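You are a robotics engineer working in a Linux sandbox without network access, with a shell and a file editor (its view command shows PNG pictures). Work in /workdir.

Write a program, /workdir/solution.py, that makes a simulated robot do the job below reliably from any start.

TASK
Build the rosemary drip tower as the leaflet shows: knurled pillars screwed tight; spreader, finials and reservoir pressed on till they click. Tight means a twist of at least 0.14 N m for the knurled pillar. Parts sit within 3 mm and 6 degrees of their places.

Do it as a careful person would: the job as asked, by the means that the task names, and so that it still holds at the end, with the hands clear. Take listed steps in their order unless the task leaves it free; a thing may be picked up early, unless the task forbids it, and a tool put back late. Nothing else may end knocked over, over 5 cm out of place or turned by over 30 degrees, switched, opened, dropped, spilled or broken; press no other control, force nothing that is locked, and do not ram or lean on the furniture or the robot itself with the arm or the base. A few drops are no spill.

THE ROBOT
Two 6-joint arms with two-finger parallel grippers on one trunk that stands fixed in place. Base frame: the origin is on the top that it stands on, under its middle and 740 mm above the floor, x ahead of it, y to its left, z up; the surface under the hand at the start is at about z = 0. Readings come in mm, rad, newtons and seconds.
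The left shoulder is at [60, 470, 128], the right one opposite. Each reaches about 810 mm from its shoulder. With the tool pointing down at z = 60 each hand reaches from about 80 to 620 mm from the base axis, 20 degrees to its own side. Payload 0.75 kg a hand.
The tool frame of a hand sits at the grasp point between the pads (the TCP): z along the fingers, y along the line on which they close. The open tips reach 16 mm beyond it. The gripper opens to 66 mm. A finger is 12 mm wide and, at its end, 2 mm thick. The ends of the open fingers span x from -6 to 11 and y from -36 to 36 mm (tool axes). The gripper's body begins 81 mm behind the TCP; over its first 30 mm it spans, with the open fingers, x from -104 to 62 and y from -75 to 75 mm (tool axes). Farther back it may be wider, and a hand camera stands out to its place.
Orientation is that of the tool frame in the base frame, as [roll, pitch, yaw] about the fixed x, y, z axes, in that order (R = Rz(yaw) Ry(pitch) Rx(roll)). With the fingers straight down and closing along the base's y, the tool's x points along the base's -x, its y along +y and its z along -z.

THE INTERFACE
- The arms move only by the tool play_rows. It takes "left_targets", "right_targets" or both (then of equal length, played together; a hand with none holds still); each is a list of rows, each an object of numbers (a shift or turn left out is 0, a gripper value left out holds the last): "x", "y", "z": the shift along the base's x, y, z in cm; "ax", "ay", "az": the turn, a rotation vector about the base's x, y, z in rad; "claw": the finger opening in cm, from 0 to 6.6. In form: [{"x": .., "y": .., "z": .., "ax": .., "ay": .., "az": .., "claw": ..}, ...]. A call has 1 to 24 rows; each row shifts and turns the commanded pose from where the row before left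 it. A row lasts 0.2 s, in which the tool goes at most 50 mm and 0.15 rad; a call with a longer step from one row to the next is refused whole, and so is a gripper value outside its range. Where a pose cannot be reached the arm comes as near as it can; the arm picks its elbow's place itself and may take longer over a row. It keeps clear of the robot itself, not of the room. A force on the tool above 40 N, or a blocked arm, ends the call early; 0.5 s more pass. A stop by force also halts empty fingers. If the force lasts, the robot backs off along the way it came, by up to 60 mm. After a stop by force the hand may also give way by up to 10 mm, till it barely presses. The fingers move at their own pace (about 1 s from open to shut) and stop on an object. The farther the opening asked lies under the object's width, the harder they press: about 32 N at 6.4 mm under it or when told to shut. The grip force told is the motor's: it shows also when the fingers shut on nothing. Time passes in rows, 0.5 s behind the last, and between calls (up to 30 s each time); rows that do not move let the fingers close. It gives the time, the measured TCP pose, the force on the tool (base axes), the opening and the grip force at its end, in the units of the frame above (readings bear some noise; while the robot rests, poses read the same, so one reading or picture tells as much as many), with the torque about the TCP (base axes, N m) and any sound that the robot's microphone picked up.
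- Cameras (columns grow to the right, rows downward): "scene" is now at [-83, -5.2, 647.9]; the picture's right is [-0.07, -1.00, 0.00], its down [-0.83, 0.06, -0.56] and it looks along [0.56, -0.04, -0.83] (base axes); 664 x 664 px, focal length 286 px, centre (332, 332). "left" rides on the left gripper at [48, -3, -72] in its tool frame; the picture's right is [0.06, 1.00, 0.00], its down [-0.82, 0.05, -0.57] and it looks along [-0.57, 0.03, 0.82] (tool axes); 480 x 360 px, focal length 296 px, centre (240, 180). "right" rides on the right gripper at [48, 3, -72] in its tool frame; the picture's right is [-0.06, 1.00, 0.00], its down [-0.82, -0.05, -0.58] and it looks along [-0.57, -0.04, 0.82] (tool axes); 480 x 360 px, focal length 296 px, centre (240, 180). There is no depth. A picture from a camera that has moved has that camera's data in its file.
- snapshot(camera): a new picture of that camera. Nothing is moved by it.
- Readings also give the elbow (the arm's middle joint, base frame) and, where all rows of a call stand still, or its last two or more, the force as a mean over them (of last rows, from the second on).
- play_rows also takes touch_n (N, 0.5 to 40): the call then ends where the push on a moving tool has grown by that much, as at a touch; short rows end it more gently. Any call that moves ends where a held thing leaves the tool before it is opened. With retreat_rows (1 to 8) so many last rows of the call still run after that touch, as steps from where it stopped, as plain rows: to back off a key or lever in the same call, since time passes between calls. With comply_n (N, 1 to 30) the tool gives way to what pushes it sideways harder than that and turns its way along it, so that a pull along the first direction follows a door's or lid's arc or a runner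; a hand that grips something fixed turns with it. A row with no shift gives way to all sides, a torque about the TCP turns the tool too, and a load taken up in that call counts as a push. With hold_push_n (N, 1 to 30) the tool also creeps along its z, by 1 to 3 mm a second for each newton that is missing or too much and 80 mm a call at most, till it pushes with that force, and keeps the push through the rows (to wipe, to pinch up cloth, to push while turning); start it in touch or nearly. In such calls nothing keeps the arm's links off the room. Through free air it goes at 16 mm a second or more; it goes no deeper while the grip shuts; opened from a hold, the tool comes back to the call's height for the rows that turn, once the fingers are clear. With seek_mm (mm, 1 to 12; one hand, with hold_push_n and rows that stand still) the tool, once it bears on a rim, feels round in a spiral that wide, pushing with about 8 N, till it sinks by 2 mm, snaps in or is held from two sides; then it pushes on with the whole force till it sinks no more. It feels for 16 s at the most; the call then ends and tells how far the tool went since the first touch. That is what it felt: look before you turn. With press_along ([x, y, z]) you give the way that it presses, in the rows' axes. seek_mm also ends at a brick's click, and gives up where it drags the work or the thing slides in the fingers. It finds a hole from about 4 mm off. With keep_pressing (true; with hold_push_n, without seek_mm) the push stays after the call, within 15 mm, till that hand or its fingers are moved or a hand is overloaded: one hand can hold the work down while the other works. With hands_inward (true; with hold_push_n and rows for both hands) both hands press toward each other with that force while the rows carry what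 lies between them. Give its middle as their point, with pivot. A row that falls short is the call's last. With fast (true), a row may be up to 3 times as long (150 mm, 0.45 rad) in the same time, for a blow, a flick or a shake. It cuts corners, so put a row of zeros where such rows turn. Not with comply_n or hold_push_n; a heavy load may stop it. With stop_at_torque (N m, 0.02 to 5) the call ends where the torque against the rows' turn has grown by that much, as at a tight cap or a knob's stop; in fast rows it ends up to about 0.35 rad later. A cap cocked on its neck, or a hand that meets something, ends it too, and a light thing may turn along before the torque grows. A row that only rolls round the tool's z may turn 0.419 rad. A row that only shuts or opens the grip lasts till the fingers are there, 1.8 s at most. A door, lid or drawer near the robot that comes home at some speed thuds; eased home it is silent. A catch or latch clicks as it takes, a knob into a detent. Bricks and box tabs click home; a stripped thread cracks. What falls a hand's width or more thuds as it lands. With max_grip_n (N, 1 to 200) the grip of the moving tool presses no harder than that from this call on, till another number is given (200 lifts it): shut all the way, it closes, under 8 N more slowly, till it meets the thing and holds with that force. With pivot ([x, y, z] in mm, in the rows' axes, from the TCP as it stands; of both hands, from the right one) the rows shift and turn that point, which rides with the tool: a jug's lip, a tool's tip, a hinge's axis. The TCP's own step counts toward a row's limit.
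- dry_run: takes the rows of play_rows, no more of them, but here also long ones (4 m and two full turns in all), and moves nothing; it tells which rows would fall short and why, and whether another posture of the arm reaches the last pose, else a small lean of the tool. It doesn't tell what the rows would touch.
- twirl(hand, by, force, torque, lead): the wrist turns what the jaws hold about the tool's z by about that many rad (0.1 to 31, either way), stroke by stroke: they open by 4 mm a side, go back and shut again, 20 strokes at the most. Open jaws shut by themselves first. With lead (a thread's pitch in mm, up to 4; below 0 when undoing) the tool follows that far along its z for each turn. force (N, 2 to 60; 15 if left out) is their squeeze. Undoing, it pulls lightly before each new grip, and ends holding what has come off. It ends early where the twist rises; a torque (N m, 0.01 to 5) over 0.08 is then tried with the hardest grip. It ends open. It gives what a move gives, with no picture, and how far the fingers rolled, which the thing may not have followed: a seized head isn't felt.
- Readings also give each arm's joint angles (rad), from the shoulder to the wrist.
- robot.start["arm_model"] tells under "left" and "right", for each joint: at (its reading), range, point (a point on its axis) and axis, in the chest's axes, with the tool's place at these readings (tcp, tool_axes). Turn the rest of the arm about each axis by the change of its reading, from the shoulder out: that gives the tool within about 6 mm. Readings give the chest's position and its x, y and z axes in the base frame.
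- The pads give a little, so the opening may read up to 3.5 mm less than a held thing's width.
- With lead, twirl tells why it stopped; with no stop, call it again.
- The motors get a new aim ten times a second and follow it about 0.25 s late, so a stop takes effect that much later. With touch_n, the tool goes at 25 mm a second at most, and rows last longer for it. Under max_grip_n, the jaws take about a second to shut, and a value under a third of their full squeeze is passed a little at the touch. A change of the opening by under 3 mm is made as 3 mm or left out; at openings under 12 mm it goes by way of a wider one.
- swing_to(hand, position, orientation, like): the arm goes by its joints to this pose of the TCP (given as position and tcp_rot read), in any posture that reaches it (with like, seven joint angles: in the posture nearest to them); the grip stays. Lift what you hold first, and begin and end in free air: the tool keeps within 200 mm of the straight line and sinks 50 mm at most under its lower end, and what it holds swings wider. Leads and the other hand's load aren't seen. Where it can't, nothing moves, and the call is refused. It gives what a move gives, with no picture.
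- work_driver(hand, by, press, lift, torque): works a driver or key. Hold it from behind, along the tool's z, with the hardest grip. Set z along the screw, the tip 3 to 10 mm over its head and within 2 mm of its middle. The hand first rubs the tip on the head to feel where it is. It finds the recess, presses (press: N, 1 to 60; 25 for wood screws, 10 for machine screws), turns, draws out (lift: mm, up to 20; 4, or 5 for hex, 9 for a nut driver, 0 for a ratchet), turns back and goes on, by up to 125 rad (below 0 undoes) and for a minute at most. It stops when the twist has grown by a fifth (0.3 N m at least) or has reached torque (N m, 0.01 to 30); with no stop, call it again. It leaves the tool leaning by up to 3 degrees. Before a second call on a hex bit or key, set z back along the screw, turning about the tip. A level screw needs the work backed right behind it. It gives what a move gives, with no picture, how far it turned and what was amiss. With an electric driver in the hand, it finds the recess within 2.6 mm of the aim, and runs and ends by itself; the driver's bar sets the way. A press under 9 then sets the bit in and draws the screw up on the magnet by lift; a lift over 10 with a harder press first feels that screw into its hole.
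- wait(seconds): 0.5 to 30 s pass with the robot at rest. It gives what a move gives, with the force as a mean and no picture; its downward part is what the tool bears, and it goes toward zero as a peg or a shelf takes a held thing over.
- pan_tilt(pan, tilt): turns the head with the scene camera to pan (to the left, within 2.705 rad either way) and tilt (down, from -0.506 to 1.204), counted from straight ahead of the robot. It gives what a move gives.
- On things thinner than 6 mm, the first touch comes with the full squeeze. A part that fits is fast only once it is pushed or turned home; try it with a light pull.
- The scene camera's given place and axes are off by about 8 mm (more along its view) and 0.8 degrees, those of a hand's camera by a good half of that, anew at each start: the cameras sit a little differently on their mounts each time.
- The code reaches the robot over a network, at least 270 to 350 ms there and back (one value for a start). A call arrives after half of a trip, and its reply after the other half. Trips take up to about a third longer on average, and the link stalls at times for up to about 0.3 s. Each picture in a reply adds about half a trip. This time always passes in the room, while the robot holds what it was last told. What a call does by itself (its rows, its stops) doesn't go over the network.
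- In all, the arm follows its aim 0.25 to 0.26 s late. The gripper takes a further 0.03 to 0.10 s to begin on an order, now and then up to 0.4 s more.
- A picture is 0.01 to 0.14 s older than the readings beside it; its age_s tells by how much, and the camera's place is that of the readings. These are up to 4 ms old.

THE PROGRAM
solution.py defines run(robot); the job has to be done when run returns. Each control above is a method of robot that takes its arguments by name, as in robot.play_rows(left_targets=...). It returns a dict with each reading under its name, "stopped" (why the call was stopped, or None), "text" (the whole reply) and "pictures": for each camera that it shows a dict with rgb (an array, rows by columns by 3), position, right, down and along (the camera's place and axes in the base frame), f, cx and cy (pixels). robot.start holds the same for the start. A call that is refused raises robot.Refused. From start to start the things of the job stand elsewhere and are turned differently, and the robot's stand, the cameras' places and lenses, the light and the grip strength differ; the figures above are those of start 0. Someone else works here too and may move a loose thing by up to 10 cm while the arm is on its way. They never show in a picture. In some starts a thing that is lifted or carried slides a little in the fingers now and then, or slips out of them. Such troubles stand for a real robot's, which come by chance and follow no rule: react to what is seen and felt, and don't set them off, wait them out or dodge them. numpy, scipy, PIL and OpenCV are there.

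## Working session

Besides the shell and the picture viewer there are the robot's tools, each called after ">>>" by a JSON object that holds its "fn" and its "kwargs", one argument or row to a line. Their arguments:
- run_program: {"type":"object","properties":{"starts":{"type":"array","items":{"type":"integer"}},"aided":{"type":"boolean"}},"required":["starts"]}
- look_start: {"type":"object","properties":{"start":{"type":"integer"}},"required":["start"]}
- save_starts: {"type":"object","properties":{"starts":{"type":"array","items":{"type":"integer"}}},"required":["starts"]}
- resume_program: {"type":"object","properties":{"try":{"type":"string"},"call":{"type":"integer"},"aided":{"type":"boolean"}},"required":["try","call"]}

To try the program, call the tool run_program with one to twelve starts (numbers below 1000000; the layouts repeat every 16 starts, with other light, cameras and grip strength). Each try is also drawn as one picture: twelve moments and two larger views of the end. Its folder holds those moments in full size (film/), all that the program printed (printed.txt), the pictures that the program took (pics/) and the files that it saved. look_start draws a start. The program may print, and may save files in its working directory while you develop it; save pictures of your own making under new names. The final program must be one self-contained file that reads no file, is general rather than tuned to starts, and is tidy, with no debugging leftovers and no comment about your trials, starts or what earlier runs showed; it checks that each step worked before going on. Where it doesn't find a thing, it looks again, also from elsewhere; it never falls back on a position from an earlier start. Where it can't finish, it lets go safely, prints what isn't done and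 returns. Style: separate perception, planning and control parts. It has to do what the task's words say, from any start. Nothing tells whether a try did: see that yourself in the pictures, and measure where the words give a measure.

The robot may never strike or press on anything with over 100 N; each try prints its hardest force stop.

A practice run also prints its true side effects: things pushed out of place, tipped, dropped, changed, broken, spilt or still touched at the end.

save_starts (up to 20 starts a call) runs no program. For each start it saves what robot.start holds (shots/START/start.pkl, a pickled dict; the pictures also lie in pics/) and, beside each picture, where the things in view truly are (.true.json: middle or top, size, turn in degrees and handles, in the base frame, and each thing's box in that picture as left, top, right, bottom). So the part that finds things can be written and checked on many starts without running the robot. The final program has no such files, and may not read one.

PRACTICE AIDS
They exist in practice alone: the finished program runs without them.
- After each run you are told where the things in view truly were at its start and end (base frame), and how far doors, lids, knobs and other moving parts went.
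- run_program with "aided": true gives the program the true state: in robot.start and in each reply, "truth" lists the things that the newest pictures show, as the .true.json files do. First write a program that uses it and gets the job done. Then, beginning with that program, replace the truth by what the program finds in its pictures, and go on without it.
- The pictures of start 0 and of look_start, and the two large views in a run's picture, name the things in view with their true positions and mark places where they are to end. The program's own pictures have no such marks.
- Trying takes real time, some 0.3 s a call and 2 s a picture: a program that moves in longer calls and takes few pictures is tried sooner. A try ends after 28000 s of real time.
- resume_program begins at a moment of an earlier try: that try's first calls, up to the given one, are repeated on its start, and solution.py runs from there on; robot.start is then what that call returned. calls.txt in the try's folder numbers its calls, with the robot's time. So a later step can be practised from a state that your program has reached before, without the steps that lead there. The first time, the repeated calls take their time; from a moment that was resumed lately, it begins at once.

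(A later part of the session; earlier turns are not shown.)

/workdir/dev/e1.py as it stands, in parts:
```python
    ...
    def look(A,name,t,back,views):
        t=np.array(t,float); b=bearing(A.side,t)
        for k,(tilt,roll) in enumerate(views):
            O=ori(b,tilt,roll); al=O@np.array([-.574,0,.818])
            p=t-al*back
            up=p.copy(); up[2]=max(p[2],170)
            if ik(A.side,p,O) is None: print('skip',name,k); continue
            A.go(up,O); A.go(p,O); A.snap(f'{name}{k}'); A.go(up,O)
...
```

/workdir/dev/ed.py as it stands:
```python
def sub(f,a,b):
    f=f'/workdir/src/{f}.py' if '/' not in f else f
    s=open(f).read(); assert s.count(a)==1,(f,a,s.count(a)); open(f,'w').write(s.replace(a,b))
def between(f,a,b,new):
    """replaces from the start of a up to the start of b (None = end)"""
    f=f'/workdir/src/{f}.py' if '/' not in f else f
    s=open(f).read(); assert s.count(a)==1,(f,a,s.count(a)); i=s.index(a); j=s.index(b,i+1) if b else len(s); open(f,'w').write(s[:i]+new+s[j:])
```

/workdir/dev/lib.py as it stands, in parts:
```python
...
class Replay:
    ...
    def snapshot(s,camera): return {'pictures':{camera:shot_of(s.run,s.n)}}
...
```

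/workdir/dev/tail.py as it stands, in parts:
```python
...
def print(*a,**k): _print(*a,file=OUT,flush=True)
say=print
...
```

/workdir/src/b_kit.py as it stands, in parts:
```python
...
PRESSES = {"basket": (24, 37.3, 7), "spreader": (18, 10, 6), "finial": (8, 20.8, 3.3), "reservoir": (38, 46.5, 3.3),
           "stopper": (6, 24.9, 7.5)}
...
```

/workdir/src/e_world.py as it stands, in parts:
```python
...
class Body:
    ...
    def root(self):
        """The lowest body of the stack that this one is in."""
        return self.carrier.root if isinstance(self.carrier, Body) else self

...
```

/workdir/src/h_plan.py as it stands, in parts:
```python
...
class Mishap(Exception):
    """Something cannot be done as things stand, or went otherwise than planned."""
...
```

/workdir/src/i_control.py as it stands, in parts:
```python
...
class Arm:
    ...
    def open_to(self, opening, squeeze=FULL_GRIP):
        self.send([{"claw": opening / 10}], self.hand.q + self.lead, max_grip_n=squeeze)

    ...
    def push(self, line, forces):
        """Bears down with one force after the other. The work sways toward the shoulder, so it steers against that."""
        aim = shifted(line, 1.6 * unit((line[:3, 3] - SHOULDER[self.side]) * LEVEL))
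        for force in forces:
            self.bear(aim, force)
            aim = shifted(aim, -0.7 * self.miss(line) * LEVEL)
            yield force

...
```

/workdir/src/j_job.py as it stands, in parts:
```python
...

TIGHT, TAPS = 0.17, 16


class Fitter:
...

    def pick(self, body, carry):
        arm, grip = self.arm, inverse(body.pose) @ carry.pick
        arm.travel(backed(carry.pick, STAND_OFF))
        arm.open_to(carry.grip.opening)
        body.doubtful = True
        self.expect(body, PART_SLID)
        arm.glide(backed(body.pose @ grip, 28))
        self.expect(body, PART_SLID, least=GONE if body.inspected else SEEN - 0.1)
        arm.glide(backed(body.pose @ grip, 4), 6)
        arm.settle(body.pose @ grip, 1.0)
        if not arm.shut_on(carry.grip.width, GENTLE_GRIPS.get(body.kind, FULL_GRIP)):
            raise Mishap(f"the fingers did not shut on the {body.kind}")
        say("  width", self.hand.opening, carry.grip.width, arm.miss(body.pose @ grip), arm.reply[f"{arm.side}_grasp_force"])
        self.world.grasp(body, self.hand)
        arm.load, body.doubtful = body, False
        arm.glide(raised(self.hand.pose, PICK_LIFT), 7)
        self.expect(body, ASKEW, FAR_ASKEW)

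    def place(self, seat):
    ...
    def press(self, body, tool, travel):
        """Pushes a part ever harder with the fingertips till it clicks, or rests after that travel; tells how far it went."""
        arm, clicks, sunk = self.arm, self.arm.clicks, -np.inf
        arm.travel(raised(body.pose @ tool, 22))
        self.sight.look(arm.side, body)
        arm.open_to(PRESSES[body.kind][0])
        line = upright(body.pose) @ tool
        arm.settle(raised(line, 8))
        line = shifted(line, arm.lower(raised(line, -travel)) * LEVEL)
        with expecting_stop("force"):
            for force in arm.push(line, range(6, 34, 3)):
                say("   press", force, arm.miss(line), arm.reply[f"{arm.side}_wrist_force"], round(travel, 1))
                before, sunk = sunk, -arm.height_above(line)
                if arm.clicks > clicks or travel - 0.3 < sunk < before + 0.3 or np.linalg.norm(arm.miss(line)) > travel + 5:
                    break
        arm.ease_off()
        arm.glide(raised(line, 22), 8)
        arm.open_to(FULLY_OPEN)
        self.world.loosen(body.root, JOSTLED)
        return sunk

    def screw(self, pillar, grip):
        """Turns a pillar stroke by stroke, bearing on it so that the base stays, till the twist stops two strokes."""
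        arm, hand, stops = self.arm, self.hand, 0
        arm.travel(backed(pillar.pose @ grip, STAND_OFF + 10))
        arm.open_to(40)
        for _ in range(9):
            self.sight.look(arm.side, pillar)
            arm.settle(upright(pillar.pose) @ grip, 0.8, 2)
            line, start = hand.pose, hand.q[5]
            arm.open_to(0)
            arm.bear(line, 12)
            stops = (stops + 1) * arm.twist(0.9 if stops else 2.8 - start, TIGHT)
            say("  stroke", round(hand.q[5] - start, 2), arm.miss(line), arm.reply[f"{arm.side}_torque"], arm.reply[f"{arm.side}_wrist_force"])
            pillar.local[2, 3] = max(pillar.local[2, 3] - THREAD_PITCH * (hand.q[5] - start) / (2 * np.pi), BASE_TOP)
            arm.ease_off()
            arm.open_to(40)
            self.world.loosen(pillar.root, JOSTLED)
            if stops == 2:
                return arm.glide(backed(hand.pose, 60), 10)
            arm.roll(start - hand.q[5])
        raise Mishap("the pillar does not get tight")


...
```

>>> {"fn": "run_program", "kwargs": {
  "starts": [64,65,66,67,68,69]
}}

```text
start 64: the program ran to its end; ended at 2210 s after 1545 calls; force stops 1, the hardest at 44 N; side effects: none; picture: runs/040_start64/film.png
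truly, at the start (base frame, mm): tower base middle [237.0, -34.0, 17.0], turned 91.0 degrees; drip saucer middle [70.0, -165.0, 7.0], turned -32.0 degrees; beaker middle [308.0, -307.0, 26.0], turned -44.0 degrees; plain pillar middle [436.0, 146.0, 58.0], turned -92.0 degrees; plain pillar middle [361.0, 148.0, 58.0], turned -92.0 degrees; dark shelf middle [391.0, 0.0, 16.0], turned -97.0 degrees; pale shelf middle [466.0, -10.0, 16.0], turned -97.0 degrees; herb chamber middle [565.0, -304.0, 31.0], turned -163.0 degrees; stem filter middle [272.0, -185.0, 35.0], turned -138.0 degrees; rosemary basket middle [340.0, 311.0, 27.0], turned 73.0 degrees; drip nozzle middle [451.0, -316.0, 46.0], turned -90.0 degrees; sealing ring middle [255.0, 148.0, 10.0], turned 1.0 degrees; reservoir lid middle [217.0, -426.0, 8.0], turned -27.0 degrees; vent stopper middle [451.0, -376.0, 41.0], turned -90.0 degrees; knurled pillar middle [440.0, 286.0, 63.0], turned -92.0 degrees; finial middle [102.0, 93.0, 11.0], turned 145.0 degrees
truly, at the end (base frame, mm): tower base middle [248.0, -56.0, 17.0], turned 86.0 degrees; drip saucer middle [248.0, -57.0, 27.0], turned -68.0 degrees; beaker middle [249.0, -57.0, 51.0], turned -23.0 degrees; plain pillar middle [253.0, 11.0, 166.0], turned -120.0 degrees; plain pillar middle [243.0, -124.0, 166.0], turned -96.0 degrees; dark shelf middle [249.0, -57.0, 112.0], turned -95.0 degrees; pale shelf middle [248.0, -57.0, 202.0], turned -94.0 degrees; herb chamber middle [249.0, -56.0, 115.0], turned -90.0 degrees; rosemary basket middle [248.0, -56.0, 139.0], turned 58.0 degrees; drip nozzle middle [247.0, -57.0, 212.0], turned -44.0 degrees; sealing ring middle [247.0, -58.0, 220.0], turned 107.0 degrees; reservoir lid middle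 [247.0, -58.0, 280.0], turned -119.0 degrees; vent stopper middle [247.0, -58.0, 288.0], turned -46.0 degrees; knurled pillar middle [243.0, -124.0, 75.0], turned -157.0 degrees; finial middle [243.0, -124.0, 217.0], turned 56.0 degrees; knurled pillar middle [253.0, 11.0, 75.0], turned -117.0 degrees
Trying again: stopped in row 12 (right hand): the held thing left the tool; the commanded pose is now the measured one.
Trying again: stopped in row 8 (right hand): the force on the tool passed its limit at 44 N (the readings are from after the stop); the commanded pose is now the measured one.
Trying again: the ring is not where it should be.
Trying again: row 3 (row 3: the arm would meet the robot's body; short by 6.0 mm and 0.0 rad).
The tower is built.

start 65: the program ran to its end; ended at 1902 s after 1271 calls; force stops 0; side effects: none; picture: runs/040_start65/film.png
truly, at the start (base frame, mm): tower base middle [291.0, -17.0, 17.0], turned -93.0 degrees; drip saucer middle [172.0, -233.0, 7.0], turned -66.0 degrees; beaker middle [298.0, -223.0, 26.0], turned 76.0 degrees; plain pillar middle [471.0, 191.0, 58.0], turned -88.0 degrees; plain pillar middle [396.0, 188.0, 58.0], turned -88.0 degrees; dark shelf middle [404.0, -10.0, 16.0], turned -90.0 degrees; pale shelf middle [480.0, -10.0, 16.0], turned -90.0 degrees; herb chamber middle [381.0, -225.0, 31.0], turned -108.0 degrees; stem filter middle [200.0, -423.0, 35.0], turned -10.0 degrees; rosemary basket middle [81.0, 263.0, 19.0], turned -16.0 degrees; drip nozzle middle [466.0, -229.0, 46.0], turned -87.0 degrees; sealing ring middle [412.0, 150.0, 9.0], turned -178.0 degrees; reservoir lid middle [415.0, -429.0, 8.0], turned 26.0 degrees; vent stopper middle [469.0, -289.0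, 41.0], turned -87.0 degrees; knurled pillar middle [465.0, 331.0, 63.0], turned -88.0 degrees; finial middle [123.0, -4.0, 11.0], turned 76.0 degrees
truly, at the end (base frame, mm): tower base middle [290.0, -17.0, 17.0], turned -94.0 degrees; drip saucer middle [289.0, -16.0, 27.0], turned -66.0 degrees; beaker middle [289.0, -16.0, 51.0], turned 90.0 degrees; plain pillar middle [294.0, 51.0, 166.0], turned -113.0 degrees; plain pillar middle [286.0, -85.0, 166.0], turned -118.0 degrees; dark shelf middle [289.0, -18.0, 112.0], turned -94.0 degrees; pale shelf middle [289.0, -18.0, 202.0], turned -94.0 degrees; herb chamber middle [289.0, -19.0, 115.0], turned -64.0 degrees; rosemary basket middle [289.0, -19.0, 139.0], turned -75.0 degrees; drip nozzle middle [290.0, -17.0, 212.0], turned -56.0 degrees; sealing ring middle [291.0, -17.0, 220.0], turned -148.0 degrees; reservoir lid middle [289.0, -18.0, 280.0], turned 43.0 degrees; vent stopper middle [289.0, -18.0, 288.0], turned -57.0 degrees; knurled pillar middle [286.0, -85.0, 75.0], turned -163.0 degrees; finial middle [286.0, -85.0, 217.0], turned 15.0 degrees; knurled pillar middle [294.0, 51.0, 75.0], turned -114.0 degrees
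Trying again: the beaker is not where it should be.
A view is left out: there is no room for the camera.
The tower is built.

start 66: the program ran to its end; ended at 1820 s after 1222 calls; force stops 0; side effects: none; picture: runs/040_start66/film.png
truly, at the start (base frame, mm): tower base middle [216.0, -88.0, 17.0], turned -90.0 degrees; drip saucer middle [88.0, -157.0, 7.0], turned -86.0 degrees; beaker middle [324.0, -410.0, 26.0], turned 54.0 degrees; plain pillar middle [370.0, 55.0, 58.0], turned -90.0 degrees; plain pillar middle [295.0, 55.0, 58.0], turned -90.0 degrees; dark shelf middle [338.0, -139.0, 16.0], turned -88.0 degrees; pale shelf middle [414.0, -135.0, 16.0], turned -88.0 degrees; herb chamber middle [519.0, -393.0, 31.0], turned 133.0 degrees; stem filter middle [278.0, -550.0, 35.0], turned 143.0 degrees; rosemary basket middle [478.0, 173.0, 19.0], turned 142.0 degrees; drip nozzle middle [405.0, -365.0, 46.0], turned -90.0 degrees; sealing ring middle [152.0, 226.0, 4.0], turned -169.0 degrees; reservoir lid middle [118.0, -313.0, 8.0], turned -90.0 degrees; vent stopper middle [405.0, -425.0, 41.0], turned -90.0 degrees; knurled pillar middle [370.0, 195.0, 63.0], turned -90.0 degrees; finial middle [80.0, 140.0, 11.0], turned -141.0 degrees
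truly, at the end (base frame, mm): tower base middle [215.0, -89.0, 17.0], turned -90.0 degrees; drip saucer middle [216.0, -88.0, 27.0], turned -113.0 degrees; beaker middle [215.0, -88.0, 51.0], turned 99.0 degrees; plain pillar middle [216.0, -21.0, 166.0], turned -120.0 degrees; plain pillar middle [215.0, -157.0, 166.0], turned -105.0 degrees; dark shelf middle [216.0, -90.0, 112.0], turned -90.0 degrees; pale shelf middle [216.0, -90.0, 202.0], turned -90.0 degrees; herb chamber middle [216.0, -89.0, 115.0], turned -61.0 degrees; stem filter middle [216.0, -89.0, 132.0], turned -155.0 degrees; rosemary basket middle [216.0, -89.0, 139.0], turned 95.0 degrees; drip nozzle middle [215.0, -90.0, 212.0], turned -45.0 degrees; reservoir lid middle [215.0, -89.0, 280.0], turned 136.0 degrees; vent stopper middle [215.0, -89.0, 288.0], turned -15.0 degrees; knurled pillar middle [215.0, -157.0, 75.0], turned -135.0 degrees; finial middle [215.0, -157.0, 217.0], turned 146.0 degrees; knurled pillar middle [216.0, -21.0, 75.0], turned -115.0 degrees
The tower is built.

start 67: the program ran to its end; ended at 1964 s after 1326 calls; force stops 0; side effects: none; picture: runs/040_start67/film.png
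truly, at the start (base frame, mm): tower base middle [224.0, -36.0, 17.0], turned -89.0 degrees; drip saucer middle [127.0, -221.0, 7.0], turned 85.0 degrees; beaker middle [246.0, -512.0, 26.0], turned -5.0 degrees; plain pillar middle [370.0, 105.0, 58.0], turned -90.0 degrees; plain pillar middle [295.0, 105.0, 58.0], turned -90.0 degrees; dark shelf middle [350.0, -77.0, 16.0], turned -86.0 degrees; pale shelf middle [426.0, -72.0, 16.0], turned -86.0 degrees; herb chamber middle [225.0, -227.0, 31.0], turned 80.0 degrees; stem filter middle [41.0, -178.0, 35.0], turned -50.0 degrees; rosemary basket middle [68.0, 163.0, 19.0], turned -176.0 degrees; drip nozzle middle [336.0, -307.0, 46.0], turned -77.0 degrees; sealing ring middle [345.0, 312.0, 4.0], turned -65.0 degrees; reservoir lid middle [468.0, -356.0, 8.0], turned -50.0 degrees; vent stopper middle [350.0, -365.0, 41.0], turned -77.0 degrees; knurled pillar middle [370.0, 245.0, 63.0], turned -90.0 degrees; finial middle [216.0, 161.0, 19.0], turned 179.0 degrees
truly, at the end (base frame, mm): tower base middle [222.0, -35.0, 17.0], turned -90.0 degrees; drip saucer middle [221.0, -35.0, 27.0], turned 113.0 degrees; beaker middle [221.0, -36.0, 51.0], turned 81.0 degrees; plain pillar middle [222.0, 33.0, 166.0], turned -105.0 degrees; plain pillar middle [223.0, -104.0, 166.0], turned -120.0 degrees; dark shelf middle [222.0, -36.0, 112.0], turned -90.0 degrees; pale shelf middle [221.0, -36.0, 202.0], turned -89.0 degrees; herb chamber middle [221.0, -37.0, 115.0], turned 110.0 degrees; rosemary basket middle [221.0, -36.0, 139.0], turned -130.0 degrees; drip nozzle middle [222.0, -36.0, 212.0], turned -33.0 degrees; sealing ring middle [222.0, -36.0, 220.0], turned -75.0 degrees; reservoir lid middle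 [221.0, -36.0, 280.0], turned 10.0 degrees; vent stopper middle [221.0, -37.0, 288.0], turned -17.0 degrees; knurled pillar middle [223.0, -103.0, 75.0], turned -144.0 degrees; finial middle [222.0, 33.0, 217.0], turned 180.0 degrees; knurled pillar middle [222.0, 33.0, 75.0], turned -130.0 degrees
The tower is built.

start 68: the program ran to its end; ended at 1928 s after 1310 calls; force stops 0; side effects: none; picture: runs/040_start68/film.png
truly, at the start (base frame, mm): tower base middle [269.0, 11.0, 17.0], turned -98.0 degrees; drip saucer middle [227.0, -187.0, 7.0], turned 77.0 degrees; beaker middle [281.0, -371.0, 26.0], turned 177.0 degrees; plain pillar middle [420.0, 205.0, 58.0], turned -90.0 degrees; plain pillar middle [345.0, 205.0, 58.0], turned -90.0 degrees; dark shelf middle [393.0, 46.0, 16.0], turned -86.0 degrees; pale shelf middle [469.0, 51.0, 16.0], turned -86.0 degrees; herb chamber middle [349.0, -202.0, 31.0], turned -3.0 degrees; stem filter middle [536.0, -349.0, 35.0], turned 63.0 degrees; rosemary basket middle [506.0, 381.0, 19.0], turned 144.0 degrees; drip nozzle middle [434.0, -189.0, 46.0], turned -96.0 degrees; sealing ring middle [474.0, 191.0, 4.0], turned -34.0 degrees; reservoir lid middle [561.0, -252.0, 8.0], turned 31.0 degrees; vent stopper middle [428.0, -248.0, 41.0], turned -96.0 degrees; knurled pillar middle [420.0, 345.0, 63.0], turned -90.0 degrees; finial middle [174.0, 158.0, 11.0], turned 76.0 degrees
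truly, at the end (base frame, mm): tower base middle [267.0, 11.0, 17.0], turned -98.0 degrees; drip saucer middle [267.0, 10.0, 27.0], turned 80.0 degrees; beaker middle [267.0, 9.0, 51.0], turned -141.0 degrees; plain pillar middle [277.0, 79.0, 166.0], turned -105.0 degrees; plain pillar middle [258.0, -56.0, 166.0], turned -120.0 degrees; dark shelf middle [268.0, 11.0, 112.0], turned -98.0 degrees; pale shelf middle [267.0, 11.0, 202.0], turned -98.0 degrees; herb chamber middle [267.0, 10.0, 115.0], turned 28.0 degrees; rosemary basket middle [267.0, 11.0, 139.0], turned 163.0 degrees; drip nozzle middle [267.0, 11.0, 212.0], turned -69.0 degrees; sealing ring middle [267.0, 10.0, 220.0], turned -96.0 degrees; reservoir lid middle [266.0, 10.0, 280.0], turned 61.0 degrees; vent stopper middle [267.0, 10.0, 288.0], turned -50.0 degrees; knurled pillar middle [258.0, -56.0, 75.0], turned -150.0 degrees; finial middle [277.0, 79.0, 217.0], turned 90.0 degrees; knurled pillar middle [277.0, 79.0, 75.0], turned -134.0 degrees
Trying again: the beaker is not where it should be.
The tower is built.

start 69: the program ran to its end; ended at 1950 s after 1341 calls; force stops 0; side effects: none; picture: runs/040_start69/film.png
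truly, at the start (base frame, mm): tower base middle [176.0, -37.0, 17.0], turned -87.0 degrees; drip saucer middle [141.0, -223.0, 7.0], turned -1.0 degrees; beaker middle [72.0, -335.0, 26.0], turned 166.0 degrees; plain pillar middle [370.0, 105.0, 58.0], turned -90.0 degrees; plain pillar middle [295.0, 105.0, 58.0], turned -90.0 degrees; dark shelf middle [333.0, -54.0, 16.0], turned -90.0 degrees; pale shelf middle [409.0, -54.0, 16.0], turned -90.0 degrees; herb chamber middle [533.0, -337.0, 31.0], turned 98.0 degrees; stem filter middle [312.0, -375.0, 35.0], turned 85.0 degrees; rosemary basket middle [207.0, 197.0, 27.0], turned -96.0 degrees; drip nozzle middle [384.0, -280.0, 46.0], turned -86.0 degrees; sealing ring middle [455.0, 191.0, 4.0], turned 158.0 degrees; reservoir lid middle [181.0, -324.0, 8.0], turned 132.0 degrees; vent stopper middle [388.0, -340.0, 41.0], turned -86.0 degrees; knurled pillar middle [370.0, 245.0, 63.0], turned -90.0 degrees; finial middle [34.0, 107.0, 11.0], turned 0.0 degrees
truly, at the end (base frame, mm): tower base middle [175.0, -37.0, 17.0], turned -87.0 degrees; drip saucer middle [175.0, -38.0, 27.0], turned -1.0 degrees; beaker middle [175.0, -39.0, 51.0], turned 179.0 degrees; plain pillar middle [171.0, 31.0, 166.0], turned -120.0 degrees; plain pillar middle [179.0, -104.0, 166.0], turned -76.0 degrees; dark shelf middle [175.0, -37.0, 112.0], turned -87.0 degrees; pale shelf middle [175.0, -37.0, 202.0], turned -87.0 degrees; herb chamber middle [175.0, -37.0, 115.0], turned 70.0 degrees; stem filter middle [175.0, -37.0, 132.0], turned 148.0 degrees; rosemary basket middle [175.0, -38.0, 139.0], turned -112.0 degrees; drip nozzle middle [174.0, -36.0, 212.0], turned -38.0 degrees; sealing ring middle [174.0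, -37.0, 220.0], turned 141.0 degrees; reservoir lid middle [174.0, -37.0, 280.0], turned -93.0 degrees; vent stopper middle [174.0, -37.0, 288.0], turned -27.0 degrees; knurled pillar middle [171.0, 31.0, 75.0], turned -131.0 degrees; finial middle [171.0, 31.0, 217.0], turned 75.0 degrees
A view is left out: there is no room for the camera.
A view is left out: there is no room for the camera.
A view is left out: there is no room for the camera.
The tower is built.
```

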